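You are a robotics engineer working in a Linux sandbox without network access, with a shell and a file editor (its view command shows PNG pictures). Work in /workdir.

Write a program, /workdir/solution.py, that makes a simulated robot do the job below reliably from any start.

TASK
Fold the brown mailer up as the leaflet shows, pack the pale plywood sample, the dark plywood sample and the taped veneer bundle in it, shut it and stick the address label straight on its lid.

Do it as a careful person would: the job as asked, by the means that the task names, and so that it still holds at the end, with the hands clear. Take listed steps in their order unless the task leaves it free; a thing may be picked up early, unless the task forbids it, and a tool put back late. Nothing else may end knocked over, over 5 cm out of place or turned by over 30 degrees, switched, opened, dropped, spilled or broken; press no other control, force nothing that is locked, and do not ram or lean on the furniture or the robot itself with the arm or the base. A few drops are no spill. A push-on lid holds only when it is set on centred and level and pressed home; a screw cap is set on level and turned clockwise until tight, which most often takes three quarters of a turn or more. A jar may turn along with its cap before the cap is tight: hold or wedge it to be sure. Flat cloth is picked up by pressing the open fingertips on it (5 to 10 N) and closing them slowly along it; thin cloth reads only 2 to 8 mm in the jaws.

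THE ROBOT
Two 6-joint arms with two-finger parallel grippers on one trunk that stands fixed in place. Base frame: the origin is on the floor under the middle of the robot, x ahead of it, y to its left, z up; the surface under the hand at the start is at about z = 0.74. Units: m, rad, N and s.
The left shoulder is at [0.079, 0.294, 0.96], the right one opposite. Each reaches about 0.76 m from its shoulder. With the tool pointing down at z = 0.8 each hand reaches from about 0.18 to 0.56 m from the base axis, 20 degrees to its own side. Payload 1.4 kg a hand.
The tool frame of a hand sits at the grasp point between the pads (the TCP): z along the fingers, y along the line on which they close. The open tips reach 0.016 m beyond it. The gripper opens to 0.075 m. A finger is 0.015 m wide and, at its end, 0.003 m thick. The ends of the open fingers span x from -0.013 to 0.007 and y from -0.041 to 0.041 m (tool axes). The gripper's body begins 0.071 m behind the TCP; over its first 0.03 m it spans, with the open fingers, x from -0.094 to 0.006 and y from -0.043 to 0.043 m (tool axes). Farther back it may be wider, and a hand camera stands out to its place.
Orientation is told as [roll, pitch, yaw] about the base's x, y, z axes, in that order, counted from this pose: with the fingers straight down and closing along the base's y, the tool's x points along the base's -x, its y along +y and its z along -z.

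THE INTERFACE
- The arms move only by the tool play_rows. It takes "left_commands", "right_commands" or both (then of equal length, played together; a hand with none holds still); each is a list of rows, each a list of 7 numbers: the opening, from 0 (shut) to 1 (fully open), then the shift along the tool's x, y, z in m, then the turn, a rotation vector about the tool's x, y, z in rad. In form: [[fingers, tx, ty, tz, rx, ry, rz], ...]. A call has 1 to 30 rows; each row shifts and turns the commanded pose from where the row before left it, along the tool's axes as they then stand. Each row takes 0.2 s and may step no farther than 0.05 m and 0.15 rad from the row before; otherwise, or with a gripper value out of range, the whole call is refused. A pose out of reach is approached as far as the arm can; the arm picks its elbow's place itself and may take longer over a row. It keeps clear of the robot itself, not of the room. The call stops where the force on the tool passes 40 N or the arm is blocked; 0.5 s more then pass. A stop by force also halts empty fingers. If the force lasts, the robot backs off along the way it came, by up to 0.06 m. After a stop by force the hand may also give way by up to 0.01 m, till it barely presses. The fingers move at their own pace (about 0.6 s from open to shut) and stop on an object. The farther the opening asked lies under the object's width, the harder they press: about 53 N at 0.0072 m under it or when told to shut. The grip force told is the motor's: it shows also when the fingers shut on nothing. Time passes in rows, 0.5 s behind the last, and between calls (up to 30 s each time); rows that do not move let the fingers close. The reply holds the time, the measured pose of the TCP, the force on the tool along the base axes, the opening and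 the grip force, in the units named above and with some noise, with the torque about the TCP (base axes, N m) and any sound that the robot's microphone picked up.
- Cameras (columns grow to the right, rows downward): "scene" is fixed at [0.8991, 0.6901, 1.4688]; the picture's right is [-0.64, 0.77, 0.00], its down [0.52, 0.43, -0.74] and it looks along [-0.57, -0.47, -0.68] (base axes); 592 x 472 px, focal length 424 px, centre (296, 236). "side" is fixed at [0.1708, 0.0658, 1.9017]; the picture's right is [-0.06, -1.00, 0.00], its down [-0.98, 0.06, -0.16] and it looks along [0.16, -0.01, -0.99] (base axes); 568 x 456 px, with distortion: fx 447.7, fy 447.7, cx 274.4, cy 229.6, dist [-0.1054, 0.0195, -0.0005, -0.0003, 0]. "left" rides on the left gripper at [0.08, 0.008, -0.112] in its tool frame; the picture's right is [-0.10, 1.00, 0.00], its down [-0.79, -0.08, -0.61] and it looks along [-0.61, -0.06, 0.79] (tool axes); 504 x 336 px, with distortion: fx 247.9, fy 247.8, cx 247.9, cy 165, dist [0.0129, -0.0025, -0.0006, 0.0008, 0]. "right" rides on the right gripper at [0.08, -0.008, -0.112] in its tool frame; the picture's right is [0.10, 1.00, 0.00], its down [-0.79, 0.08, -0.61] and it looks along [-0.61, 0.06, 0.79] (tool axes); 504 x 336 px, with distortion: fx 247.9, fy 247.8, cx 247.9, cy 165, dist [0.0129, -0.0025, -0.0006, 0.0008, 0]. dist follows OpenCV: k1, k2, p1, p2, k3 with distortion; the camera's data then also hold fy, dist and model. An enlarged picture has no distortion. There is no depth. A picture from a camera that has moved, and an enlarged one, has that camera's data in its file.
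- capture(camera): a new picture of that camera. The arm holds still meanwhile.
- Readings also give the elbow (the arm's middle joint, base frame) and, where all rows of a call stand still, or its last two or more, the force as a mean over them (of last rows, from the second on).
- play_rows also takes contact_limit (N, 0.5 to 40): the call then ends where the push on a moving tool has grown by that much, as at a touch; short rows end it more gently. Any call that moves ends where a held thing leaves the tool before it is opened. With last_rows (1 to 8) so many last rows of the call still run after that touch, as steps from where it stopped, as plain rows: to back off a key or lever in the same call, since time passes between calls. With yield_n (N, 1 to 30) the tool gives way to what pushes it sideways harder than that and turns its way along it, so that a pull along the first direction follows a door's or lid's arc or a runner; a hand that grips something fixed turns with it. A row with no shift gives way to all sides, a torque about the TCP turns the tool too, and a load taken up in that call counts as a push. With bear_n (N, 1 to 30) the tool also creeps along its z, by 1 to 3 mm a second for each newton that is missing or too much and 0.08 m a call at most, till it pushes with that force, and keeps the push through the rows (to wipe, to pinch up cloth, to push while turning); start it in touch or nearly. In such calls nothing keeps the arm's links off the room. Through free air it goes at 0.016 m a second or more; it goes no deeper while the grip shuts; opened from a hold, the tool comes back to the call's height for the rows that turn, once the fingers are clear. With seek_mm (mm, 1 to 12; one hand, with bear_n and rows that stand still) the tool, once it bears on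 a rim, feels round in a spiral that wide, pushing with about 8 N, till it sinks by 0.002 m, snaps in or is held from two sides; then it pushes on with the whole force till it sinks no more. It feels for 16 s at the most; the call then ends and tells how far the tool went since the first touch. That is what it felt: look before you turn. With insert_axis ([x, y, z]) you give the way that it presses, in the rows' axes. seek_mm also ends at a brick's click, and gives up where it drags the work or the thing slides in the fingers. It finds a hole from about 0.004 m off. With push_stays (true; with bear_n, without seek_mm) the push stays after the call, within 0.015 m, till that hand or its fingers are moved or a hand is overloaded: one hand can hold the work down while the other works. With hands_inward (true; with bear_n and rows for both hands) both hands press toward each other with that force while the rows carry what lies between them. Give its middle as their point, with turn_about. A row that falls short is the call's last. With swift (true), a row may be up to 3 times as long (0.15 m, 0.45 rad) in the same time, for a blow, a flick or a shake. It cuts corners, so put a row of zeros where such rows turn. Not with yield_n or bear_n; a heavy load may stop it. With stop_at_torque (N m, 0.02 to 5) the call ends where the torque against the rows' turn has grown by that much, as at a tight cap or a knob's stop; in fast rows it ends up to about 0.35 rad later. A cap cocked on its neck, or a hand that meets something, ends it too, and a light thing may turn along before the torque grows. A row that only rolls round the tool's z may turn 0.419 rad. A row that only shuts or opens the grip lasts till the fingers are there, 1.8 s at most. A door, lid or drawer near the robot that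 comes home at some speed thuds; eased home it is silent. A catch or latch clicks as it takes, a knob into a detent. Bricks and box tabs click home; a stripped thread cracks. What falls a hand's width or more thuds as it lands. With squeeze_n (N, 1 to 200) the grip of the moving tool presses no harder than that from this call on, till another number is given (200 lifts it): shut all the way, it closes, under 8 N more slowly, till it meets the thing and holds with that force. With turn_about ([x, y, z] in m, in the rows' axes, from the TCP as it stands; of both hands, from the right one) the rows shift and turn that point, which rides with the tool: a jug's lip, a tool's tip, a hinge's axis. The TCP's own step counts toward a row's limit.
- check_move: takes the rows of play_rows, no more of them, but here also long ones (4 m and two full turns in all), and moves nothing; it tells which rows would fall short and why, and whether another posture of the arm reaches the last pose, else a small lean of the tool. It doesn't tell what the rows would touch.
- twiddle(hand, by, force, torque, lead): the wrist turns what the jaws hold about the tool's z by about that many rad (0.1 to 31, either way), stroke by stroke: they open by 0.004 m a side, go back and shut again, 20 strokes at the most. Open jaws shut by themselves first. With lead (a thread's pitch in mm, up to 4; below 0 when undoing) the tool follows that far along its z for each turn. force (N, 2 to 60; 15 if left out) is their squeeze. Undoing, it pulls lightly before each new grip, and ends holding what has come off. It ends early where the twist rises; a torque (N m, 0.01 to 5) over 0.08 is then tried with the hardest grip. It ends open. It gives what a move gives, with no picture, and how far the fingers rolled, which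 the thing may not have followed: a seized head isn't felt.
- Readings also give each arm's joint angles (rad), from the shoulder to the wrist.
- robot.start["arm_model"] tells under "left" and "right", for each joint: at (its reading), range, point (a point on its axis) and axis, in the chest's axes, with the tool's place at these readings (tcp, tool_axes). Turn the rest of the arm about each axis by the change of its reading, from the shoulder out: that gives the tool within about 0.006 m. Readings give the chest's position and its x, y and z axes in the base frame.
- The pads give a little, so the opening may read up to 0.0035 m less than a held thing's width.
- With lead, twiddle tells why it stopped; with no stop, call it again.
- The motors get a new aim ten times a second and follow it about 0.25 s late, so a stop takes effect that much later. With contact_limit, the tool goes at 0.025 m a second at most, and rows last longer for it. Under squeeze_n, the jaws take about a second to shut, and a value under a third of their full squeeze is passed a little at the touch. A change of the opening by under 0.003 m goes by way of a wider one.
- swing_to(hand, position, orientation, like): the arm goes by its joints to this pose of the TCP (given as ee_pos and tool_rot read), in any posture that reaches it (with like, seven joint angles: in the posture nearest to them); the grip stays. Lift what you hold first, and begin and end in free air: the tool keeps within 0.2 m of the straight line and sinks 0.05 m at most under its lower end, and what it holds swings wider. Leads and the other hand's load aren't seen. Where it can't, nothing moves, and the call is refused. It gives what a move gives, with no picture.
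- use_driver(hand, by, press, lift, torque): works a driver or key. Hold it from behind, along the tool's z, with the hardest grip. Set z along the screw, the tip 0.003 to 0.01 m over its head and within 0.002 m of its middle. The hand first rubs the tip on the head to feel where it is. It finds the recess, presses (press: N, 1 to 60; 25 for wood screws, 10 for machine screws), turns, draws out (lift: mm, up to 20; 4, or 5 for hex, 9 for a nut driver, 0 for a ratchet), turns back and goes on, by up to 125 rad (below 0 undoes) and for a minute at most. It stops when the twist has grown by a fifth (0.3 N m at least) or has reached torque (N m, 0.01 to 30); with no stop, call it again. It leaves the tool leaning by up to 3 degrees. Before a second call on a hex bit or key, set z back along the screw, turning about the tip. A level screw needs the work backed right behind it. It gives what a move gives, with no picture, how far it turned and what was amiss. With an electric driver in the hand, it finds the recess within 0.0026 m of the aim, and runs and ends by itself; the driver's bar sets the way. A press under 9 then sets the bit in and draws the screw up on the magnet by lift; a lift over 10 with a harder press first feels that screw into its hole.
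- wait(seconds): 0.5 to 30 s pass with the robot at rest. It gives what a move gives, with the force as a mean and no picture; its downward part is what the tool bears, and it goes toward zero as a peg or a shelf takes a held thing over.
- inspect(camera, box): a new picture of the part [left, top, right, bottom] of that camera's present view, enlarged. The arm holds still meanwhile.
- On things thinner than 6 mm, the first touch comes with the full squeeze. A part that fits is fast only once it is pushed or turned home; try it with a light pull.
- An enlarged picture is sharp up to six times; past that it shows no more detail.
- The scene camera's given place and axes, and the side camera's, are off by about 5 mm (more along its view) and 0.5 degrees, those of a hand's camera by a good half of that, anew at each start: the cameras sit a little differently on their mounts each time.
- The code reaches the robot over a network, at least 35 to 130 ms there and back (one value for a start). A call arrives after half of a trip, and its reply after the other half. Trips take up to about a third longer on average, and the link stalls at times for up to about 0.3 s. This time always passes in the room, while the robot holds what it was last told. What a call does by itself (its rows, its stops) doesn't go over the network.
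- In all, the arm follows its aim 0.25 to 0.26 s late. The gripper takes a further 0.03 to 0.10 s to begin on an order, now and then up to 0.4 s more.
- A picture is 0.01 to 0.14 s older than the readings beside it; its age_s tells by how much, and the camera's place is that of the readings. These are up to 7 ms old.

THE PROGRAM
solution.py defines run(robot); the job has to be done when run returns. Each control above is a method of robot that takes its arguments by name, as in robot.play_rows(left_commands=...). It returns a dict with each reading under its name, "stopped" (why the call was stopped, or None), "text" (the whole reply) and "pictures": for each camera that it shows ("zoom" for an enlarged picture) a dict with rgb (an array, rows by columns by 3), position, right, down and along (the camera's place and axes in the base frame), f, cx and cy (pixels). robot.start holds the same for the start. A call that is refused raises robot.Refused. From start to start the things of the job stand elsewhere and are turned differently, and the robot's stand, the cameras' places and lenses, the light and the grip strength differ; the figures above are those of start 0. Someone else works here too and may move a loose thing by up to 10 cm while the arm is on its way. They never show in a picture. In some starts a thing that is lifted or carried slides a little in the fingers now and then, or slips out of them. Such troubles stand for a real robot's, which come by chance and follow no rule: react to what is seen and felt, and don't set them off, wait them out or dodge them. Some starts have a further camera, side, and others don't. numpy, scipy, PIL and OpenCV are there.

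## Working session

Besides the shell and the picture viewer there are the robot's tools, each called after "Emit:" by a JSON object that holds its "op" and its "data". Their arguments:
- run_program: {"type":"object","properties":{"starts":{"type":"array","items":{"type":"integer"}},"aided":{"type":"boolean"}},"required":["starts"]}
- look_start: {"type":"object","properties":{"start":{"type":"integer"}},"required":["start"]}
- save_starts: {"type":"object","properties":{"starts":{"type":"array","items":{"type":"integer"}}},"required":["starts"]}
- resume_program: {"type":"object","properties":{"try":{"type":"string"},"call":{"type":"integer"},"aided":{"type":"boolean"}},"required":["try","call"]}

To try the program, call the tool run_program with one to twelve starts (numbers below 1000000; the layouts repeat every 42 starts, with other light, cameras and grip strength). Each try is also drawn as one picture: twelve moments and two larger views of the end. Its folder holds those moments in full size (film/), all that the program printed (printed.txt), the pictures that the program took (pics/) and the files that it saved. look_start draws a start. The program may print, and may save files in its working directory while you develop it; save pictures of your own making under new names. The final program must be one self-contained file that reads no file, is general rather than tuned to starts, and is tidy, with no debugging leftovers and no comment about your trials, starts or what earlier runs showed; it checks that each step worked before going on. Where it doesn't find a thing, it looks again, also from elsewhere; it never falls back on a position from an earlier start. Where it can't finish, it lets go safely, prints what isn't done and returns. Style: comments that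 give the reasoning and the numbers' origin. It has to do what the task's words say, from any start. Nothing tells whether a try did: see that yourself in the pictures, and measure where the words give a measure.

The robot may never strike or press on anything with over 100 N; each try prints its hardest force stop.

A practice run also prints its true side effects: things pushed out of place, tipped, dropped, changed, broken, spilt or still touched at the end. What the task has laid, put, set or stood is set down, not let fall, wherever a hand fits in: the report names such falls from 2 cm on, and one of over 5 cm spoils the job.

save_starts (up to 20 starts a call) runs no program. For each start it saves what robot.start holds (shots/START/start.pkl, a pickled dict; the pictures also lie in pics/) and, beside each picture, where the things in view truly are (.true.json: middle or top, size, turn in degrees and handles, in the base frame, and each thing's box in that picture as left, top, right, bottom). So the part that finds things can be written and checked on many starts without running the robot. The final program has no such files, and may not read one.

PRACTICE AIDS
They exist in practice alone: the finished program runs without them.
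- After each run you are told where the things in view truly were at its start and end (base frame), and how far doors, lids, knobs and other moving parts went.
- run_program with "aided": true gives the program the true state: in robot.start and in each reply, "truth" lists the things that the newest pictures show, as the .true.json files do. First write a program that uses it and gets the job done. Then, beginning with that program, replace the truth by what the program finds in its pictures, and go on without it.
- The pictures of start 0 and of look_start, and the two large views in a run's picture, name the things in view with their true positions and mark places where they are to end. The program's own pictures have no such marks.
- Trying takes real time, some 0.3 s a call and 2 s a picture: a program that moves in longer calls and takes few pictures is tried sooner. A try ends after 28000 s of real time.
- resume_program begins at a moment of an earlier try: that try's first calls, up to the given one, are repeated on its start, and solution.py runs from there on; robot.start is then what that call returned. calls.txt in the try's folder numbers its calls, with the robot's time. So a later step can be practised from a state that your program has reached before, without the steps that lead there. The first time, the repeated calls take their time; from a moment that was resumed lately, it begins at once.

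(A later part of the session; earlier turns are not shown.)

```bash
cd /workdir; sed -n 201,400p src/ops.py
```

```text
    handle=by_front(87); f=Flap(b,n,handle); x,_,z=on(f.now,n+'iw',f.s*235.8,0,0)*[f.s,1,1]; z=max(12,z-20)
    for e in((x+30,z+45,50),(x+20,z+2,55),(x-14,z,55)): f.add(*e,0,f.now)
    for e in RAISE[:3]: f.push(*e)
    f.push(28,3,3,45,55,0); f.push(28,3,3,90,55,0,8); plan=team(b,f.stages,handle); yield plan[0]
    cost,h,g,_,goals=plan; log('plan raise',n,round(cost,1),NAME[h],'hold',g.handle)
    travel(b,h,goals[0],0); hold(b,-h,g); g=g.but(g=0); b.go({-h:[g,g.by(0,0,lift)]},v=8,tag='lift')
    b.go({h:goals[1]},v=15); b.go({h:goals[2]},v=6,tag='under'); b.go({-h:[g,g.but(F=-13*Z)],h:goals[3]},v=6,tag='lower')
    b.go({h:goals[4:6]},v=10,tag='raise'); b.go({h:goals[6:]},v=15,tag='out'); unhold(b,-h); b.ang=bent(b.ang,**{n+'ow':26})
REROLL=((90,72,56,45,18,4),(90,78,72,45,8,4))+ROLL[-2:]
def roll_stages(b,n,handle,dr=-12):
    f=Flap(b,n,handle); ow,wt,iw=(b.ang[n+k] for k in('ow','wt','iw'))
    if wt<25:
        f.push(ow,wt,iw,90,55,0,15); f.push(ow,wt,iw,45,55,0,15)
        for e in RAISE:
            if e[0]>ow: f.push(*e)
        for e in ROLL: f.push(*e[:3],e[3]+dr*(e[2]<60),*e[4:])
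    else:
        for th,r,t,o,back,F in((ow,50,55,75,60,0),(ow,50,55,75,10,0),((ow+90)/2,48,55,75,0,1.5),(90,46,55,75,0,3),(90,42,40,68,0,3)):
            ang=bent(f.now,**{n+'ow':th}); x,_,z=on(ang,n+'ow',f.s*(103.3+r),0,0)*[f.s,1,1]+rot(Y,t)@[-o,0,back]; f.add(x,z,t,o,ang,-F*A([np.sin(rad(th)),-np.cos(rad(th))]))
        f.push(90,wt+5,iw+5,45 if iw>30 else 35,27,3)
        for e in REROLL if iw>30 else ROLL:
            if e[1]+e[2]>min(wt+iw+15,160): f.push(*e[:3],e[3]+dr*(e[2]<56),*e[4:])
    ang=f.stages[-1].ang; f.add(94,20,0,14,ang); f.add(88,85,0,24,ang); f.add(97.5,80,0,0,ang)
    return f.stages
def roll(b,n,dr=-12,squeeze=60):
    other='rl'[n=='r']; handle=by_front(87) if b.ang[other+'ow']>80 else by_ear(other+'be'); stages=roll_stages(b,n,handle,dr); plan=team(b,stages,handle); state=lambda tag:log(tag,b.clicks-clicks,[b.real[n+k] for k in('ow','wt','iw')],b.real['bw'],b.real['fw'],a.opening)
    yield plan[0]
    cost,h,g,_,goals=plan; log('plan roll',n,round(cost,1),NAME[h],goals[-1].p,goals[-1].R[:,2],goals[-1].R[:,0],'hold',g.handle); clicks=b.clicks; a=b.arm[h]
    travel(b,h,goals[0],goals[0].g); hold(b,-h,g); b.go({h:goals[1]},v=15,squeeze_n=12); dF=0*Z; path=goals[2:-3]
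    for i,e in enumerate(path,len(ROLL)-len(path)):
        for k in range(1+2*(i>1)):
            b.go({h:e.but(F=e.F+dF)},v=8,w=.07,tag=f'roll{i}'); free=[i<5,1,1]; need=b.need(h)*free; dF=dF*free+.6*need; dF*=min(1,6/(norm(dF)+1e-6))
            if norm(need)<1.5: break
        if b.at(h,e.pt)[2]>e.p[2]+15: raise Short('the fingers are caught on the side wall')
    shut,up,over=goals[-3:]
    for k in range(4):
        b.go({h:shut.but(g=0)},rows=3,hold=6,squeeze_n=squeeze if k<2 else 60); b.show('shut'); state('SHUT')
        if a.opening<13: break
        b.go({h:shut.but(g=a.opening+4)},hold=1); state('EASED')
    doubled=6<a.opening<13
    for press,squeeze in((9,10),(16,18),(20,30))*doubled:
        b.go({h:shut.but(g=0)},hold=3,squeeze_n=squeeze); b.go({h:[shut.by(0,y,-z,g=0,F=-press*Z) for y,z in((8,2),(-8,4),(0,6))]},v=4,tag='slide'); state('SLID')
        if b.clicks>clicks: break
    b.go({h:shut.but(p=b.at(h,shut.pt))}); b.grip(h,24,squeeze_n=200); state('OPEN'); b.go({h:up},v=20,tag='up'); b.truth()
    if doubled and b.clicks==clicks:
        b.exact(h,over); b.go({h:over.by(0,0,-13)},v=5); b.go({h:over.by(0,0,-14,F=-22*Z)},tag='press'); pause(b,3); state('PRESSED'); b.go({h:[over.by(0,0,-13),over.by(0,0,15)]})
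    unhold(b,-h,fast=b.clicks>clicks); state('ROLLED')
    if b.clicks>clicks: b.latched.add(n); b.ang=bent(b.ang,bw=84,fw=87,tilt=0,**{n+k:a for k,a in LATCHED.items()})
    else: b.ang=bent(b.ang,**{n+'ow':52,n+'wt':60,n+'iw':50})
def carry(b,P):
    """one hand takes the front wall from above and slides the mailer along the poses P"""
    Rw,t=fold(b.ang)['fw']; up=-Rw[:,1]; touch={'fw':60}
    goals=[G(Rw@[u,-103,1.5]+t,rot(Rw[:,2],beta)@frame(-up,cam*Rw[:,0]),26) for u in(30,-30) for beta in range(-50,51,10) for cam in(1,-1)]; best=(np.inf,)
    for h in NAME:
        p=A([g.p for g in goals]); R=A([g.R for g in goals]); c=np.abs(R[:,:,2]@X); qs,_,cs=zip(*[rate(moved(b,pose),h,p,R,26,b.ang,touch) for pose in some(P)])
        c=c+np.max([*cs,*(rate(moved(b,pose),h,p-50*R[:,:,2],R,26,b.ang,touch)[2] for pose in P[[0,-1]])],0)+np.where(np.abs(np.diff(qs,axis=0)).max((0,2))>1.5,np.inf,0)
        if c.min()<best[0]: best=c.min(),h,goals[c.argmin()]
    yield best[0]
    c,h,g=best; log('plan carry',round(c,1),h,g.p,g.R[:,2],P[0],P[-1]); above=g.by(*-50*g.R[:,2]); alone(b,h); travel(b,h,above,g.g); b.go({h:g},v=12); b.grip(h,0,hold=3,squeeze_n=30); b.show('held')
    b.go({h:[b.into(g.but(g=0),p) for p in P]},v=15,w=.07,tag='carry',tries=0); b.set(*P[-1]); b.grip(h,g.g,squeeze_n=200); b.go({h:above},v=20,tag='up')
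def cheapest(b,h,ways,like,touch):
    """ways[k][i] is the goal of way k at moment i; gives the cost of each way"""
    cost=A(like,float)
    for goals,t in zip(zip(*ways),touch): cost=cost+rate(b,h,A([g.p+g.R@(TIP-g.pt) for g in goals]),A([g.R for g in goals]),goals[0].g,b.ang,t)[2]
    return cost
SAMPLES=('first','second','third')
GRIPS=[(G([u,0,4+5*abs(np.sin(rad(beta)))],rot(Y,beta)@frame(-Z,cam*X),72),(beta/30)**2+abs(u)/15) for beta in range(-54,55,9) for cam in(1,-1) for u in(0,-14,14,-28,28)]
def note(b,n,pose): b.things[n]=A(pose); b.blocks[n]=Block([*pose[:2],TABLE+9],pose[2],SAMPLE)
def takes(b,n):
    """for each hand the grips on sample n and their cost; the jaws may meet it askew, since it turns straight as they shut"""
    ways=[(i,b.into(g.but(R=rot(Z,skew)@g.R),b.things[n]),c+(skew/10)**2) for i,(g,c) in enumerate(GRIPS) for skew in(0,-14,14,-26,26)]; free={n:40,'table':15}
    return {h:(ways,cheapest(b,h,[[g,g.by(0,0,50)] for _,g,_ in ways],[c for *_,c in ways],[free]*2)) for h in NAME}
def plan_transfer(b,n,places):
    best=(np.inf,); free={n:40,'table':15}
    for h,(ways,first) in takes(b,n).items():
        for k in sorted(first.reshape(len(GRIPS),-1).argmin(1)+np.arange(0,len(ways),len(ways)//len(GRIPS)),key=first.item):
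            if first[k]>=best[0]: break
            i,take,_=ways[k]; puts=[b.into(GRIPS[i][0],(*pose[:2],pose[2]+turn)).by(0,0,z,g=56) for pose,z,_ in places for turn in(0,180)]
            c=first[k]+cheapest(b,h,[[g,g.by(0,0,35),g.by(0,0,100-g.p[2])] for g in puts],[c for *_,c in places for _ in'ab'],[{**free,'base':15}]*3)
            if c.min()<best[0]: best=c.min(),h,take,puts[c.argmin()],places[c.argmin()//2]
    return best
def seek(b,n,views):
    """looks for sample n in these views and notes where it is; gives how far that is from where it was, or None"""
    others=[p for k,p in b.things.items() if k not in(n,'label',*b.packed)]
    found=[p for p,_ in find_samples(views,footprint(b,4)) if all(norm((p-e)[:2])>40 for e in others)]
    for p in sorted(found,key=lambda p:norm((p-b.things[n])[:2])):
        p,share=max((fit_sample(views,p+u*rot(Z,p[2])@X) for u in(0,-20,20)),key=lambda e:e[1]); d=p-b.things[n]; log('seek',n,p,round(share,2))
        if share>.35: p[2]-=180*round(d[2]/180); note(b,n,p); return norm([*d[:2],.6*((d[2]+90)%180-90)])
def search(b,n):
    """looks for a sample that isn't where it was: round that place, then all over the table"""
    park(b)
    for spots in([b.things[n][:2]],[(x,y) for y in(430,200,-200,-430) for x in(330,540)]):
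        if seek(b,n,[snap(b,c) for c in b.fixed]+list(gazes(b,spots,380))) is not None: return
    raise Short('a sample is nowhere to be seen')
def rake(b,n):
    """a sample that lies too far or too hemmed in to be gripped is pushed 60 mm by the shut fingers: toward the shoulder, or along one of its axes"""
    pose=b.things[n]; M=rot(Z,pose[2]); centre=A([*pose[:2],TABLE+8]); best=np.inf,; near={n:30,'table':15}
    for h in NAME:
        toward=unit([60-pose[0],-300*h-pose[1],0]); far_end=max((M@[u,v,0] for u in(-36,36) for v in(-24,24)),key=lambda e:-e@toward)
        for d,at in[(toward,far_end)]+[(M@e,-M@(e*SAMPLE)) for e in(X,-X,Y,-Y)]:
            c=copy.copy(b); c.things=dict(b.things); c.blocks=dict(b.blocks); note(c,n,pose+60*d); cells=c.blocks[n].away(GRID+centre*Z)<8
            if(cells&(footprint(b)|(b.blocks['clutter'].table==0))).any() or any(k.away(GRID[cells]+centre*Z).min()==0 for m,k in b.blocks.items() if m!=n): continue
            then=min(20,*(e.min() for _,e in takes(c,n).values())); at=b.M.T@(centre+at-b.c); d=b.M.T@d
            tries=[G(at-24*d,R,0) for R in POSES[POSES[:,2,2]<-.6][::2]]; tilts=[3*(1+g.R[2,2])+3*max(0,g.R[:,2]@d) for g in tries]
            cost=then+cheapest(b,h,[[g.by(0,0,45),g,g.by(*85*d)] for g in tries],tilts,[near,near,{**near,n:999}])
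            if cost.min()<best[0]: best=cost.min(),h,tries[cost.argmin()],d
    if len(best)==1: raise Short('a sample lies out of reach')
    cost,h,g,d=best; log('plan rake',cost,NAME[h],b.M@d); alone(b,h); travel(b,h,g.by(0,0,45),0); b.go({h:[g,g.by(*85*d)]},v=10,tag='rake'); b.go({h:g.by(*78*d+50*Z)}); note(b,n,pose+60*b.M@d)
def transfer(b,n,places):
    """takes sample n across its width and sets it down at the best of these places (pose, height above the table, cost)"""
    for attempt in range(10):
        plan=plan_transfer(b,n,places)
        if len(plan)==1:
            if min(c.min() for _,c in takes(b,n).values())<np.inf: raise Short('no hand can carry a sample to its place')
            rake(b,n); search(b,n); continue
        cost,h,take,put,(pose,z,_)=plan; a=b.arm[h]; before=b.things[n]; log('transfer',n,round(cost,1),NAME[h],before,take.R[:,2],put.p); alone(b,h); travel(b,h,take.by(0,0,50),72)
        shift=seek(b,n,[snap(b,NAME[h])])
        if shift is None: search(b,n)
        if shift is None or shift>6: continue
        take=take.by(*b.M.T@[*(b.things[n]-before)[:2],0]); b.exact(h,take.by(0,0,24),2,v=15); b.go({h:take},v=15,tag='at'); b.grip(h,40,hold=3,squeeze_n=30); b.show('held')
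        try:
            if not 43<a.opening<52: raise Short('the sample is not between the jaws')
            b.go({h:take.by(0,0,85,g=40)},v=25,tries=0); del b.blocks[n]; travel(b,h,put.by(0,0,95-z),load=58); b.exact(h,put.by(0,0,12,g=40),2,v=25,tries=0)
            if a.opening<43: raise Short('the sample slipped out')
        except Short as e:
            log('RETRY',e); note(b,n,[*(b.c+b.M@b.at(h))[:2],before[2]]); g=b.goal(h); b.go({h:[g.but(g=72),g.by(0,0,max(0,90-g.p[2]),g=72)]},squeeze_n=200); search(b,n); continue
        b.go({h:put.but(g=40,F=-2*Z)},v=6,tag='down'); b.grip(h,58,squeeze_n=200); b.go({h:put.by(0,0,95-z,g=58)},v=25,tag='up')
        note(b,n,pose); return b.M.T@([*pose[:2],TABLE+z]-b.c)
    raise Short('a sample could not be picked up')
def outline_of(ang): return np.vstack([EDGE_AT[EDGE_PANEL==i][::3]@R.T+t for i,(R,t) in enumerate(list(fold(ang).values()))])
def routes(b):
    """ways to slide the mailer to poses that leave it room, the likelier ones first (Dijkstra on a lattice of poses); the first way is to stay"""
    step=A([20,20,6]); now=A([*b.c[:2],b.yaw]); lo=np.minimum(np.ceil(([320,-180,-140]-now)/step),0); hi=np.maximum(np.floor(([500,290,-40]-now)/step),0); yield now[None]
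    P=now+step*np.stack(np.meshgrid(*map(np.arange,lo,hi+1),indexing='ij'),-1); E=outline_of(b.ang); cells=GRID+(TABLE+10)*Z
    def gap_to(names):
        gaps=np.min([b.blocks[n].away(cells) for n in names]+[999+0*cells[...,0]],0); gaps=gaps-CELL*cv2.distanceTransform((gaps==0).astype(np.uint8),cv2.DIST_L2,5)
        return np.stack([lookup(gaps,P[:,:,k,None,:]*[1,1,0]+E@rot(Z,P[0,0,k,2]).T).min(-1) for k in range(P.shape[2])],-1)
    gap=gap_to(set(b.blocks)-set(SAMPLES)); loose=sum(gap_to([n])<30 for n in SAMPLES if n in b.blocks); toll=1+loose+(np.maximum(30-gap,0)/6)**2
    index=np.arange(gap.size).reshape(gap.shape); graph=[]
    for d in A(list(np.ndindex(3,3,3)))[14:]-1:
        i,j=(index[tuple(slice(max(0,e),n+min(0,e)) for e,n in zip(s*d,gap.shape))].ravel() for s in(1,-1)); graph.append((norm(d)*(toll.flat[i]+toll.flat[j])/2,i,j))
    w,i,j=map(np.concatenate,zip(*graph)); start=index[tuple((-lo).astype(int))]; far,back=dijkstra(coo_matrix((w,(i,j)),shape=(gap.size,)*2),False,start,True)
    P=P.reshape(-1,3); gap=(gap+0*loose).ravel(); home=((P[:,0]-430)/30)**2+(P[:,1]/150)**2+((np.abs(P[:,2]+90)-16)/11)**2
    cost=home+far/15+.4*np.ravel(loose)+(np.maximum(70-gap,0)/25)**2+np.where(gap<14,np.inf,0); cost[np.abs((P-now)/step).max(1)<1.5]=np.inf
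    for _ in range(70):
        way=[cost.argmin()]
        if cost[way[0]]>40: return
        cost[np.abs((P-P[way[0]])/step/[1,2,1]).max(1)<1.4]=np.inf
        while way[-1]!=start: way.append(back[way[-1]])
        W=P[way[::-1]]; W[1:-1]=(W[:-2]+W[1:-1]+W[2:])/3; yield W
def slide(b,way):
    """moves the mailer along this way, as far as one grip can take it"""
    for end in sorted({max(2,round(len(way)*u)) for u in(1,.8,.6,.45,.3,.15)},reverse=True):
        step=(carry if b.ang['fw']>55 else haul)(b,way[:end])
        if next(step)<12: return next(step,None)
    raise Short('no hand can slide the mailer')
def gaze(b,h,p,far,slant=25):
    """points the hand's camera at the place p (base frame) from this far, as steeply as the arm can; p comes to lie clear of the fingers in the picture"""
    Rm,pm=mount(h); R=b.M.T@POSES; ray=R@Rm@unit([0,-.1,1]); tips=b.M.T@(p-b.c)-far*ray+R@(TIP-pm); steep=deg(np.arccos(-ray[:,2])); k=np.flatnonzero(steep<50)
    q,B,c=rate(b,h,tips[k],R[k],75,b.ang); ok=c<np.inf
    if not ok.any(): raise Short('no view')
    c[ok]+=crowd(apart(B[ok],b.balls(-h)))+cramp(room(b,B[ok],b.ang)/2); c+=(steep[k]/slant)**2+(norm(q-b.arm[h].q,axis=1)/2.5)**2; i=k[c.argmin()]; travel(b,h,G(tips[i],R[i],75),75)
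def gazes(b,spots,far,z=TABLE):
    """pictures of these places on the table, each by the hand on that side"""
    for x,y in spots:
        h=LEFT if y>0 else RIGHT
        try: gaze(b,h,A([x,y,z]),far)
        except Short: continue
        yield snap(b,NAME[h])
def snap(b,cam,part=None):
    """a picture with the camera's place corrected and the arms masked; with part, an enlargement that holds these points"""
    if part is not None:
        v=View(b.cams[cam]); h=RIGHT if cam=='right' else LEFT; a=b.arm[h]; size=A(v.rgb.shape[1::-1])
        U=v.pixel(part,v.moved(b.fixed[cam]) if cam in b.fixed else true_camera(h,a.qm,a.play,a.cal)); lo=np.clip(U.min(0),0,size-60); hi=np.clip(U.max(0),lo+59,size-1)
        b.last={**b.last,**b.r.inspect(camera=cam,box=[int(e) for e in(*lo,*hi)])}; pic=b.last['pictures']['zoom']
    else: b.last={**b.last,**b.r.capture(camera=cam)}; pic=b.last['pictures'][cam]
    b.truth(); v=View(pic); v.pic=pic
    for h,a in b.arm.items():
        a.read(b.last)
        if cam==NAME[h]: v.q=read_joints(v,h); v.play=a.play; v.R,v.p=true_camera(h,v.q,a.play,a.cal)
    if cam in b.fixed: v.R,v.p=v.moved(b.fixed[cam])
    if part is not None: v.spread=np.r_[[rad(.08)]*3,1,1,1] if cam in b.fixed else np.r_[[rad(.2)]*3,1.5,1.5,1.5]
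    mask_arms(v,{h:(a.qm+a.cal[:6],a.opening,a.cal[25:28]) for h,a in b.arm.items()}); return v
```

```bash
cd /workdir; cat src/end.py; cat tools/r.py tools/o.py tools/brief.sh
```

```text
def clasp(n,way,ang,o=0,back=0,F=(0,0,0)):
    """the jaws across panel n: their tips at its point, pointing along d in its plane"""
    at,d,cam=way; R,t=fold(ang)[n]; z=R@d; u=cam*R[:,2]; return G(R@[*at,1.5]+t-back*z,np.c_[np.cross(u,z),u,z],o,F)
def wing_pushes(b,n,goal=160):
    """the finger takes the wing low down, where it has little leverage on the lid's crease"""
    s=1 if n[0]=='r' else -1; r=b.ang[n]; out=[]; drawn=lambda u:{'l':b.ang['l']+(11 if u>0 else 7)*u,'bw':b.ang['bw']+max(0,u)*(91-b.ang['bw'])/2}
    for x,y in((137,180),):
        H=Hinge(b.ang,n,s*x,y); clear=lambda e:Stage(H.at(e[n],H.r+30,28)+25*Z,e)
        out.append(Push(b,n,lambda th:(s*x,y),r,goal,[clear(b.ang),Contact(n,s*x,y,b.ang,16)],lambda e:[clear(e)],along=lambda th:drawn(np.cos(rad(th))*min(1,(th-r)/20))))
    return out
def tuck_ways():
    return [(((s*x,y),[-s*np.sin(rad(lean)),-np.cos(rad(lean)),0],cam),(lean/90)**2) for lean,x,y in((0,0,260),(10,20,260),(20,25,261),(30,30,262),(40,36,263),(50,42,264),(60,48,266)) for s in(1,-1) for cam in(1,-1)]
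def twist_stages(b,n,ways,path):
    ways,like=zip(*ways); angs=[b.ang]
    for k in path:
        a,e=angs[-1],bent(angs[-1],**k); m=int(max(abs(e[j]-a[j]) for j in k)/25)+1
        angs+=[{j:a[j]+(e[j]-a[j])*i/m for j in a} for i in range(1,m+1)]
    stage=lambda ang,*k:Posed([clasp(n,w,ang,*k) for w in ways],ang,{n:90},A(like)/6)
    return [stage(b.ang,28,62),stage(b.ang,28)]+[stage(a,3) for a in angs[1:]]+[stage(angs[-1],18),stage(angs[-1],18,62)]
def plan_twist(b,n,ways,path,near=None):
    stages=twist_stages(b,n,ways,path)
    if near: return team(b,stages,near)
    best=(np.inf,)
    for h in NAME:
        options=choices(b,h,stages); cost,goals=chain(options) if options else(np.inf,0)
        if cost<best[0]: best=cost,h,None,stages,goals
    return best
def twist(b,n,ways,paths,near=None,press=0,dwell=14):
    """grips panel n and turns it about its creases; the first of the paths that the arm can follow is taken"""
    for path in paths:
        plan=plan_twist(b,n,ways,path,near)
        if len(plan)>1: break
    yield plan[0]
    cost,h,g,stages,goals=plan; log('plan twist',n,round(cost,1),NAME[h],path,goals[1].p,goals[1].R[:,2],goals[1].R[:,0],g and g.p); alone(b,h); travel(b,h,goals[0],28)
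    if g: hold(b,-h,g)
    b.go({h:goals[1]},v=12,tag='at'); b.grip(h,0,hold=3,squeeze_n=45); b.show('held')
    for i in range(2,len(goals)-2):
        before,now,after=(s.ang for s in stages[i-1:i+2]); b.go({h:goals[i].but(g=0,F=-press*fold(now)['l'][0][:,1])},v=10,w=.08,tag='twist')
        if any(before[k]<now[k]>after[k] for k in now): pause(b,dwell); b.show('top')
    b.go({h:goals[-3].but(g=0)}); b.go({h:goals[-2]},hold=2,squeeze_n=200,tag='open'); b.go({h:goals[-1]},v=15,tag='off')
    if g: unhold(b,-h)
    b.ang=stages[-1].ang
def near_middle(P): return norm(P[:,:2],axis=1)/50
def bearing(l,closing,inward):
    """the force that shuts the lid, and as much toward its hinge as the table's friction takes: this keeps the fold between the jaws"""
    F=.72*moment('l',l,0)/95*closing; return F+inward*min(5,(.38*(2-F[2])-F[1])/max(inward[1]+.38*inward[2],.1))
WEDGE=47
def close_stages(b,rB=83):
    """the open jaws straddle the lid's front edge, one tip on the lid and one on the tuck flap"""
    ways=[(x,lean,cam,more) for x in(0,35,-35) for lean in(0,15,-15,30,-30,40,-40) for cam in(1,-1) for more in(0,8)]; like=A([(lean/30)**2+abs(x)/50+more/16 for x,lean,_,more in ways]); stages=[]
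    touch={'l':70,'tf':70}; rest=min(b.ang['tf'],55)
    def add(th,phi,r,t,back=0,wider=0,press=0):
        ang=bent(b.ang,l=th,tf=phi,fw=90,bw=np.interp(th-b.ang['l'],[0,25],[b.ang['bw'],85])); T=fold(ang); goals=[]; nl=T['l'][0][:,2]; nt=T['tf'][0][:,2]
        for x,lean,cam,more in ways:
            R=rot(X,t+more)@rot(Y,lean)@frame(-Z,cam*X); u=R[:,1]*np.sign(R[1,1]); clear=abs(np.sin(rad(lean)))*5
            if press: p=on(ang,'l',x,124.3+r,-clear); o=wider; F=press*nl
            else:
                B=on(ang,'tf',x,244.2+r,-clear); e=T['tf'][0][:,1]; o=(on(ang,'l',0,200,-clear)-B)@nl/(u@nl)
                if wider: F=nt*.68*moment('tf',phi,rest)/r; o=min(75,o+wider)
                else: F=bearing(th,nl,-T['l'][0][:,1]); B=B+e*(o-WEDGE)*(u@nl)/(e@nl); o=WEDGE
                p=B+o*u
            goals.append(G(p-back*R[:,2],R,o,F*(not back),TIP+(R.T@u)*o/2))
        stages.append(Posed(goals,ang,touch,like/10))
    th,phi=b.ang['l'],rest; lean=lambda l:max(0,l-27,th-8); add(th,phi,45,lean(0),40,20); add(th,phi,45,lean(0),8,20)
    for l,f,r,wider in((3,65,45,16),(6,85,45,12),(10,102,44,6),(16,112,43,0),(30,114,42,0),(42,114,41,0),(52,114,40,0),(60,114,40,0),(67,114,40,0),(72,112,40,0)):
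        if f>phi: l=max(l,th+l/3); add(l,f,r,lean(l),0,wider)
    for l,r,t,o in((72,rB+4,30,WEDGE),(72,rB+3,15,52),(74,rB,15,75),(78,rB-3,15,75),(83,rB-5,15,75),(89,rB-5,15,75)): add(l,90,r,t,0,o,4)
    add(90,90,rB-5,5,45,75,1)
    return stages
def solo_plan(b,stages):
    best=(np.inf,)
    for h in NAME:
        options=choices(b,h,stages); cost,goals=chain(options) if options else(np.inf,0)
        if cost<best[0]: best=cost,h,None,stages,goals
    return best
def close(b):
    plan=solo_plan(b,close_stages(b)); yield plan[0]
    cost,h,_,stages,goals=plan; log('plan close',round(cost,1),NAME[h],goals[4].p,goals[4].R[:,2],[round(g.g) for g in goals]); alone(b,h); travel(b,h,goals[0],goals[0].g); b.go({h:goals[1]},v=12,tag='at'); dF=0*Z
    for i,(s,e) in enumerate(zip(stages[2:],goals[2:-1])):
        inward=-fold(s.ang)['l'][0][:,1]*(s.ang['tf']>110); a=b.arm[h]
        if a.g==WEDGE and a.opening>WEDGE+3 and not inward.any(): b.grip(h,a.opening+4); e=e.but(g=max(e.g,a.g))
        for k in range(3):
            b.go({h:e.but(F=e.F+dF)},v=7,w=.07,tag=f'close{i}'); new=dF+.6*b.need(h); new+=inward*(np.clip(new@inward,0,1)-new@inward); change=norm(new-dF); dF=new*min(1,5/(norm(new)+1e-6))
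            if change<.35: break
    b.go({h:e.but(p=b.at(h,e.pt),F=-12*Z)},tag='press'); pause(b,15); b.show('pressed'); b.go({h:e.but(p=b.at(h,e.pt),F=0*Z)}); b.go({h:goals[-1]},v=10,tag='off'); b.ang=bent(b.ang,l=180-b.ang['bw'],tf=90)
def close_to_feeder(blocks):
    """the obstacles for a hand that takes the label: not the label, and the feeder without its margin"""
    f=copy.copy(blocks['feeder']); f.half=A([60,59,38],np.float32); return {n:f if n=='feeder' else k for n,k in blocks.items() if n!='label'}
LABEL_AT=A([20,8,65.]); SLOPES=(5,15,25,35,45,52)
def plan_lay(b,holds,like=0):
    """holds: the tool's axes in those of the label, and the middle of the label's far edge from the finger tips. That edge touches the lid first, and the hand
    comes down round it; the left hand will then pin the label. Gives the cost, the hold, the way down and the pin"""
    ways=[]; touch={'l':20}
    for R,(u,L,_) in holds:
        for slope in SLOPES: ways.append([G(LABEL_AT+[-u,LABEL[1]-L*np.cos(a),L*np.sin(a)+up],rot(X,-slope)@R) for a,up in[(rad(slope),35)]+[(a,0) for a in rad(np.linspace(slope,3.5,5))]])
    like=(np.zeros((len(holds),1))+A(like).reshape(-1,1)+((A(SLOPES)-25)/18)**2).ravel(); c=cheapest(b,RIGHT,[[w[0],w[-1],w[-1].by(0,-45,40)] for w in ways],like,[touch]*3)
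    p=np.tile(LABEL_AT+[0,22,3],(len(LEAN),1)); _,B,pins=rate(b,LEFT,p,LEAN,40,b.ang,touch); pins+=3*np.abs(LEAN[:,1,1])+4*(1+LEAN[:,2,2]); best=np.inf,
    for k in np.argsort(c)[:16]:
        if c[k]>=best[0]: break
        put=ways[k][-1]; total=c[k]+pins+crowd(apart(B,rate(b,RIGHT,put.p[None],put.R[None],0,b.ang,touch)[1][0]))
        if total.min()<best[0]: best=total.min(),k//len(SLOPES),ways[k],G(p[0],LEAN[total.argmin()],40)
    return best
def plan_label(b):
    """the right hand takes the label by its free end. The jaws bend it straight across its length, and peel it off in that line, so nothing twists it"""
    b=copy.copy(b); b.blocks=close_to_feeder(b.blocks); L=HELD+LABEL[1]; ways=[]; like=[]; slopes=(*SLOPES,60,68); grips=[(az,rot(Z,az)@aim(90,90,roll)) for az in range(-50,51,10) for roll in(90,-90)]
    for az,R in grips:
        for slope in slopes:
            g=G([0,-HELD,LABEL_Z-TABLE],rot(X,-slope)@R,max(28,slope-22)); a=rad(max(slope,25)); peel=L*A([0,1-np.cos(a),np.sin(a)])
            ways.append([b.into(e,b.things['label']) for e in(g.by(*-35*R[:,2]),g,g.by(*.4*peel,g=0),g.by(*peel+35*Z,g=0))]); like.append(((slope-25)/18)**2+(az/28)**2)
    c=cheapest(b,RIGHT,ways,like,[{'feeder':20}]*4).reshape(len(grips),-1); cost,*rest=plan_lay(b,[(R,L*Y) for _,R in grips],c.min(1))
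    return(cost,ways[rest[0]*len(slopes)+c[rest[0]].argmin()],*rest[1:]) if rest else(cost,)
def smooth(b):
    """the parted finger tips press the label on, from its middle toward its ends"""
    Rs=[R for R in LEAN if R[2,2]<-.8 and abs(R[0,1])>.9]; rows=(0,-18,-38,18,38); stage=lambda d,up:Posed([G(LABEL_AT+[0,d,up],R,44) for R in Rs],b.ang,{'l':20},A([6*(1+R[2,2])+20*abs(R[2,1]) for R in Rs]))
    cost,h,*rest=*solo_plan(b,[stage(0,41.5),stage(-38,2.5),stage(38,2.5)]),None
    if not h: raise Short('no hand can press the label on')
    g=rest[2][0].by(0,0,-40); log('plan smooth',cost,NAME[h],g.R[:,2]); alone(b,h); travel(b,h,g.by(0,0,40),44)
    for d in rows: b.go({h:[g.by(0,d,10),g.by(0,d,1),g.by(0,d,0,F=-10*Z)]},v=10,hold=1,tag='dab'); b.go({h:[g.by(0,d,1),g.by(0,d,10)]})
    b.go({h:g.by(0,0,45)})
BOTH_WAYS=np.r_[np.eye(3),-np.eye(3)]
def held_label(b,slope):
    """how the label hangs in the right hand, as plan_lay takes it; slope is how it should hang"""
    g=G(b.c+b.M@b.at(RIGHT),b.M@rot(X,-slope)); middle=g.p+HELD*g.R[:,1]; cams=list(b.fixed)
    try: gaze(b,LEFT,middle,300,60); cams.append('left')
    except Short: pass
    x,share=fit_sheet([snap(b,c,middle+80*BOTH_WAYS) for c in cams],g); log('SHEET',x,round(share,2))
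    if share<.25: return None
    left,right=(sheet(g,x,A([[-33,45,0],[33,45,0.]]))-g.p)@b.M; far=(left+right)/2; Q=frame(np.cross(right-left,far),right-left)
    return Q.T@b.axes(RIGHT),far@Q
def label_on(b,pose,z,far):
    """the label's pose and the share of its outline that is seen, at height z near this pose"""
    views=list(gazes(b,[pose[:2]],far,z))+[snap(b,c,[*pose[:2],z]+80*BOTH_WAYS) for c in b.fixed]
    return fit_block(views,A(pose),LABEL,z,is_paper,lambda c:~is_paper(c),paling)
def fetch_label(b):
    """peels the label off its feeder"""
    gaze(b,RIGHT,A([*b.things['label'][:2],LABEL_Z]),230); v=[snap(b,'right')]; p,score=find_label(v); p,share=fit_label(v,p); log('LABEL',p,score,share)
    if share<.4 or norm((p-b.things['label'])[:2])>150: raise Short('the label is not on its feeder')
    note_label(b,p); plan=plan_label(b)
    if len(plan)==1: raise Short('no hand can bring the label to the lid')
    cost,(pre,take,*peel),way,pin=plan; log('plan label',round(cost,1),take.R[:,2],way[0].R[:,2],pin.R[:,2]); b.blocks=close_to_feeder(b.blocks); alone(b,RIGHT)
    travel(b,RIGHT,pre,pre.g); b.go({RIGHT:take},v=10,tag='at'); b.grip(RIGHT,0,hold=4,squeeze_n=20); b.show('held'); b.label=way,pin; b.go({RIGHT:peel},v=6,tag='peel')
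def lay_label(b):
    """lays the held label on the lid; the left hand pins it there while the right lets go"""
    h=RIGHT; way,pin=b.label; alone(b,h); travel(b,h,way[0],load=40)
    for _ in range(2):
        b.exact(h,way[0],1.5,v=15,tag='hover'); hang=held_label(b,deg(np.arccos(abs(way[0].R[2,1])))); better=plan_lay(b,[hang]) if hang else()
        if len(better)<2: break
        *_,new,pin=better; turn=deg(norm(logm(way[0].R.T@new[0].R))); way=new; log('plan lay',round(better[0],1),round(turn),way[-1].p); b.go({h:way[0].by(0,0,10)},v=15)
        if turn<6: break
    b.exact(h,way[0].by(0,0,-25),1.5,v=10); b.label=None; b.laid=True; b.go({h:way[1:]},v=6,tag='arc'); put=way[-1]
    hold(b,-h,pin,10); b.grip(h,10,hold=3); b.go({h:[put.by(0,-24,1,g=10),put.by(0,-40,4,g=10)]},v=3,tag='off'); unhold(b,-h); alone(b,h); b.go({h:put.by(0,-45,40,g=40)},tag='off')
def stick(b):
    if not b.laid:
        if not b.label: fetch_label(b)
        lay_label(b)
    smooth(b); park(b); place=b.world(*LABEL_AT[:2],0); p,share=label_on(b,place,TABLE+LABEL_AT[2],260); log('ONLID',p-place,round(share,2)); b.laid=share>.3
    if not b.laid: raise Short('the label is not on the lid')
    b.askew=abs(p[2]-place[2])
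# offline state of a real run: fits(run) lists its looks; at(run,i) rebuilds the rig at look i; views(l) rebuilds its pictures
exec(open('/workdir/tools/o.py').read()); import glob
def load(f):
    f=open(f,'rb'); o=[]
    try:
        while 1: o.append(pickle.load(f))
    except EOFError: return o
def rdir(run): return '/workdir/runs/'+run.replace('/','_start')
def fits(run): return load(rdir(run)+'/fits.pkl')
def views(l):
    out=[]
    for d in l['views']:
        v=View({**d['pic'],'rgb':cv2.imdecode(d['pic']['rgb'],-1)}); v.R,v.p,v.spread=d['R'],d['p'],d['spread']; v.open=cv2.imdecode(d['open'],-1); prepare(v,[]); out.append(v)
    return out
def st(l,real=False): a=l['real'] if real else l['ang']; return A([*l['pose'],*[a[k] for k in UNKNOWNS[3:]]],float)
def at(run,i=-1):
    l=fits(run)[i]; b=Off(l['pose']); b.ang=dict(l['ang']); b.packed=l['packed']; b.things=l['things']; r=[e for e in load(rdir(run)+'/rec.pkl') if e[2]['t']<=l['t']][-1]
    for h in NAME: a=Arm(h,r[2]); a.__dict__.update(r[1][h]); b.arm[h]=a
    for n in SAMPLES:
        if n not in b.packed: note(b,n,b.things[n])
    pose=b.things['label']; c=A([*pose[:2],LABEL_Z]); b.blocks['label']=Block(c,pose[2],[45,57,10]); b.blocks['feeder']=Block([*(c+38*rot(Z,pose[2])@Y)[:2],777],pose[2],[72,71,44])
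    if 'clutter' in l: c=b.blocks['clutter']=Clutter.__new__(Clutter); c.gap=l['clutter'].astype(np.float32); c.table=l['table']
    return b
def draw(views,state,name='view/s.png',w=500):
    O=Outline(state); ims=[]
    for v in views:
        im=np.clip(v.rgb,0,255).astype(np.uint8)[...,::-1].copy(); im[v.open==0]//=2; k,step,n,ww,backed=O.seen(v); P=O.P[k]
        for u,bk in zip(v.pixel(P+step),backed): cv2.circle(im,tuple(np.round(u*8).astype(int)),6,(255,0,0) if bk else(0,0,255),-1,cv2.LINE_AA,3)
        s=min(w/im.shape[1],.8*w/im.shape[0]); im=cv2.resize(im,None,fx=s,fy=s,interpolation=cv2.INTER_AREA); ims.append(cv2.copyMakeBorder(im,0,int(.8*w)-im.shape[0],0,w-im.shape[1],0))
    row=np.hstack(ims)
    if name: cv2.imwrite(name,row)
    return row
def posed(b,**k): c=copy.copy(b); c.ang=bent(b.ang,**k); return c
# offline planner bench
import os,sys,time
os.chdir('/tmp'); CMD=None
for _n in('lib','geo','vis','plan','see','fit','ops','end'): exec(open(f'/workdir/src/{_n}.py').read())
os.chdir('/workdir')
class Off(Rig):
    def __init__(s,pose,**ang):
        s.ang=dict({k:0 for k in(*PANELS,'tilt')},**ang); s.set(*pose); s.blocks={}; s.things={}; s.packed={}; s.shun={}; s.arm={h:type('a',(),{'cal':USUAL*0}) for h in NAME}
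def taz(R):
    z=R[:,2]; t=deg(np.arccos(-z[2])); az=deg(np.arctan2(z[1],z[0])); r=logm(aim(t,az).T@R)[2]; return f'({t:.0f},{az:.0f},{deg(r):.0f})'
def tell(b,plan,full=1):
    if not plan or len(plan)==1: print('none'); return
    cost,h,g,stages,way=plan[:5]; print(round(cost,1),NAME[h],'hold',g and (g.p,taz(g.R),g.g))
    if full:
        C=rate(b,-h,g.p[None],g.R[None],g.g,b.ang,{'base':20})[1][0] if g else None
        for s,e in zip(stages,way):
            q,B,c=rate(b,h,e.p[None],e.R[None],e.g,s.ang,s.touch,e.pt)
            print('  ',e.p.round(),taz(e.R),deg(q[0]).round(),round(c[0],1),room(b,B[0],s.ang,s.touch,1),g and round(float(apart(B,C)[0])),g and room(b,C,s.ang,{'base':20},1),f'off{s.off(e.R[None])[0]:.0f}' if hasattr(s,'off') else '')
def log(*a): VERB and print(*a)
VERB=0
def solo(b,pushes):
    best=(np.inf,'.')
    for p in pushes:
        for h in NAME:
            o=choices(b,h,p.stages)
            if o: best=min(best,(chain(o)[0],NAME[h][0]))
    return best
def amap(f,ang,xs=(480,400,320),ys=(100,0,-100),yaws=(-180,-150,-120,-105,-90)):
    print('    '+' '.join(f'{a:<13}' for a in yaws))
    for x in xs:
        o=''
        for a in yaws:
            for y in ys:
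                b=Off((x,y,a),**ang); c,h=solo(b,f(b)); o+=f'{h}{min(c,99):<3.0f}' if c<np.inf else '.   '
            o+='| '
        print(x,o)
def counts(b,h,stages):
    o=[]
    for s in stages: p,l=s.place(POSES); o.append(int((rate(b,h,p,POSES,s.opening,s.ang,s.touch)[2]+l<np.inf).sum()))
    return o
def why(b,h,stages,k):
    for s in stages:
        e=s.goals[k]; R=b.M@e.R; q,m=ik(h,b.c+b.M@e.p-R@e.pt,R); B=balls(h,q,e.g); print('  ',e.p.round(),taz(e.R),e.g,deg(q).round(),round(deg(m)),room(b,B,s.ang,s.touch,1))
def hold_near(s): return lambda P:norm((P-[-10*s,0,0])[:,:2]*[1,2],axis=1)/40+np.where(s*P[:,0]>15,np.inf,0)
def blame(b,h,stages,ks=None,label=lambda k:k):
    for k in ks or range(len(stages[0].goals)):
        o=[]
        for i,s in enumerate(stages):
            e=s.goals[k]; R=b.M@e.R; q,m=ik(h,b.c+b.M@e.p-R@e.pt,R); B=balls(h,q,e.g); bad={n:v for n,v in room(b,B,s.ang,s.touch,1).items() if v[0]<.3}
            lim=np.minimum(q-LIM[:,0],LIM[:,1]-q)
            if deg(m)<4: o.append(f'{i}:q{lim.argmin()+1}({deg(m):.0f})')
            elif bad: o.append(f'{i}:'+','.join(f'{n}{v[1]}({v[0]})' for n,v in bad.items()))
        print(label(k),' '.join(o[:5]) or 'OK')
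BOX=dict(fw=90,bw=90,rfe=90,lfe=90,rbe=90,lbe=90,row=90,low=90,rwt=90,lwt=90,riw=90,liw=90)
def state(n):
    b=Off((400,0,-90)); b.__dict__.update(pickle.load(open(f'/tmp/m_start{n}/state.pkl','rb'))); return b
def plot(bs,name='view/s.png'):
    out=[]
    for b in bs:
        im=np.zeros(GRID.shape[:2]+(3,),np.uint8); c=b.blocks['clutter']; im[c.table>0]=(60,110,60); im[c.gap==0]=(0,0,200); im[footprint(b)]=(70,130,190)
        for n,k in b.blocks.items():
            if n!='clutter': im[k.away(GRID*[1,1,0]+k.c*Z)==0]=(255,255,255) if n=='label' else(40,40,40) if n=='feeder' else(150,220,240)
        out.append(im[::-1,::-1])
    out+=[0*out[0]]*(-len(out)%4); cv2.imwrite(name,np.vstack([np.hstack(out[i:i+4]) for i in range(0,len(out),4)]))
#!/bin/bash
# brief.sh RUN: one line per step
for d in /workdir/runs/$1_start${2:-*}; do echo "== $(basename $d)"; grep -E "^(STEP|ANG|RETRY|FAIL|END|LEARNT|cost|plan (haul|carry|rake)|transfer|   !!)" $d/log.txt | python3 -c "
import sys,re
old={}; o=''; pp=None
for l in sys.stdin:
    l=l.rstrip()
    if l.startswith('STEP'): print(o,end=' | ' if len(o)<45 else '\n'); o=l.split()[-2][:5].upper()+':'
    elif l.startswith('ANG'):
        l,_,err=l.partition(' err'); a={k:int(v) for k,v in re.findall(r'(\w+)=(-?\d+)',l)}; p=[int(x) for x in l[l.index('[')+1:l.index(']')].replace('.',' ').split()]; d={k:a.get(k,0) for k in {*a,*old} if abs(a.get(k,0)-old.get(k,0))>6 and(k in a or abs(old[k])<60)}; old.update(d); q=float(l.split()[2][1:])
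        if not pp or max(abs(x-y) for x,y in zip(p,pp))>5: o+=' '+str(p).replace(' ','')
        pp=p; o+=' '+' '.join(f'{k}{v}' for k,v in sorted(d.items()))+f' q{q}'*(q<.85)
    elif l.startswith('cost'): o+=' '+l.split()[1][:3]+'='+l.split()[2].split('.')[0]
    elif l.startswith('LEARNT'): o+=' cal'+'/'.join(l.split()[1:])
    elif l.startswith('plan'): o+=' '+l.split()[1]
    elif l.startswith('transfer'): o+=' T'+l.split()[1][0]
    elif l.startswith('   !!'): o+=' !'+('slip' if 'left the tool' in l else 'FORCE' if 'force on' in l else 'reach' if 'out of reach' in l else 'click' if 'click' in l else 'thud' if 'thud' in l else l[5:60])
    else: o+=' '+l[:70]
print(o)"; done
```

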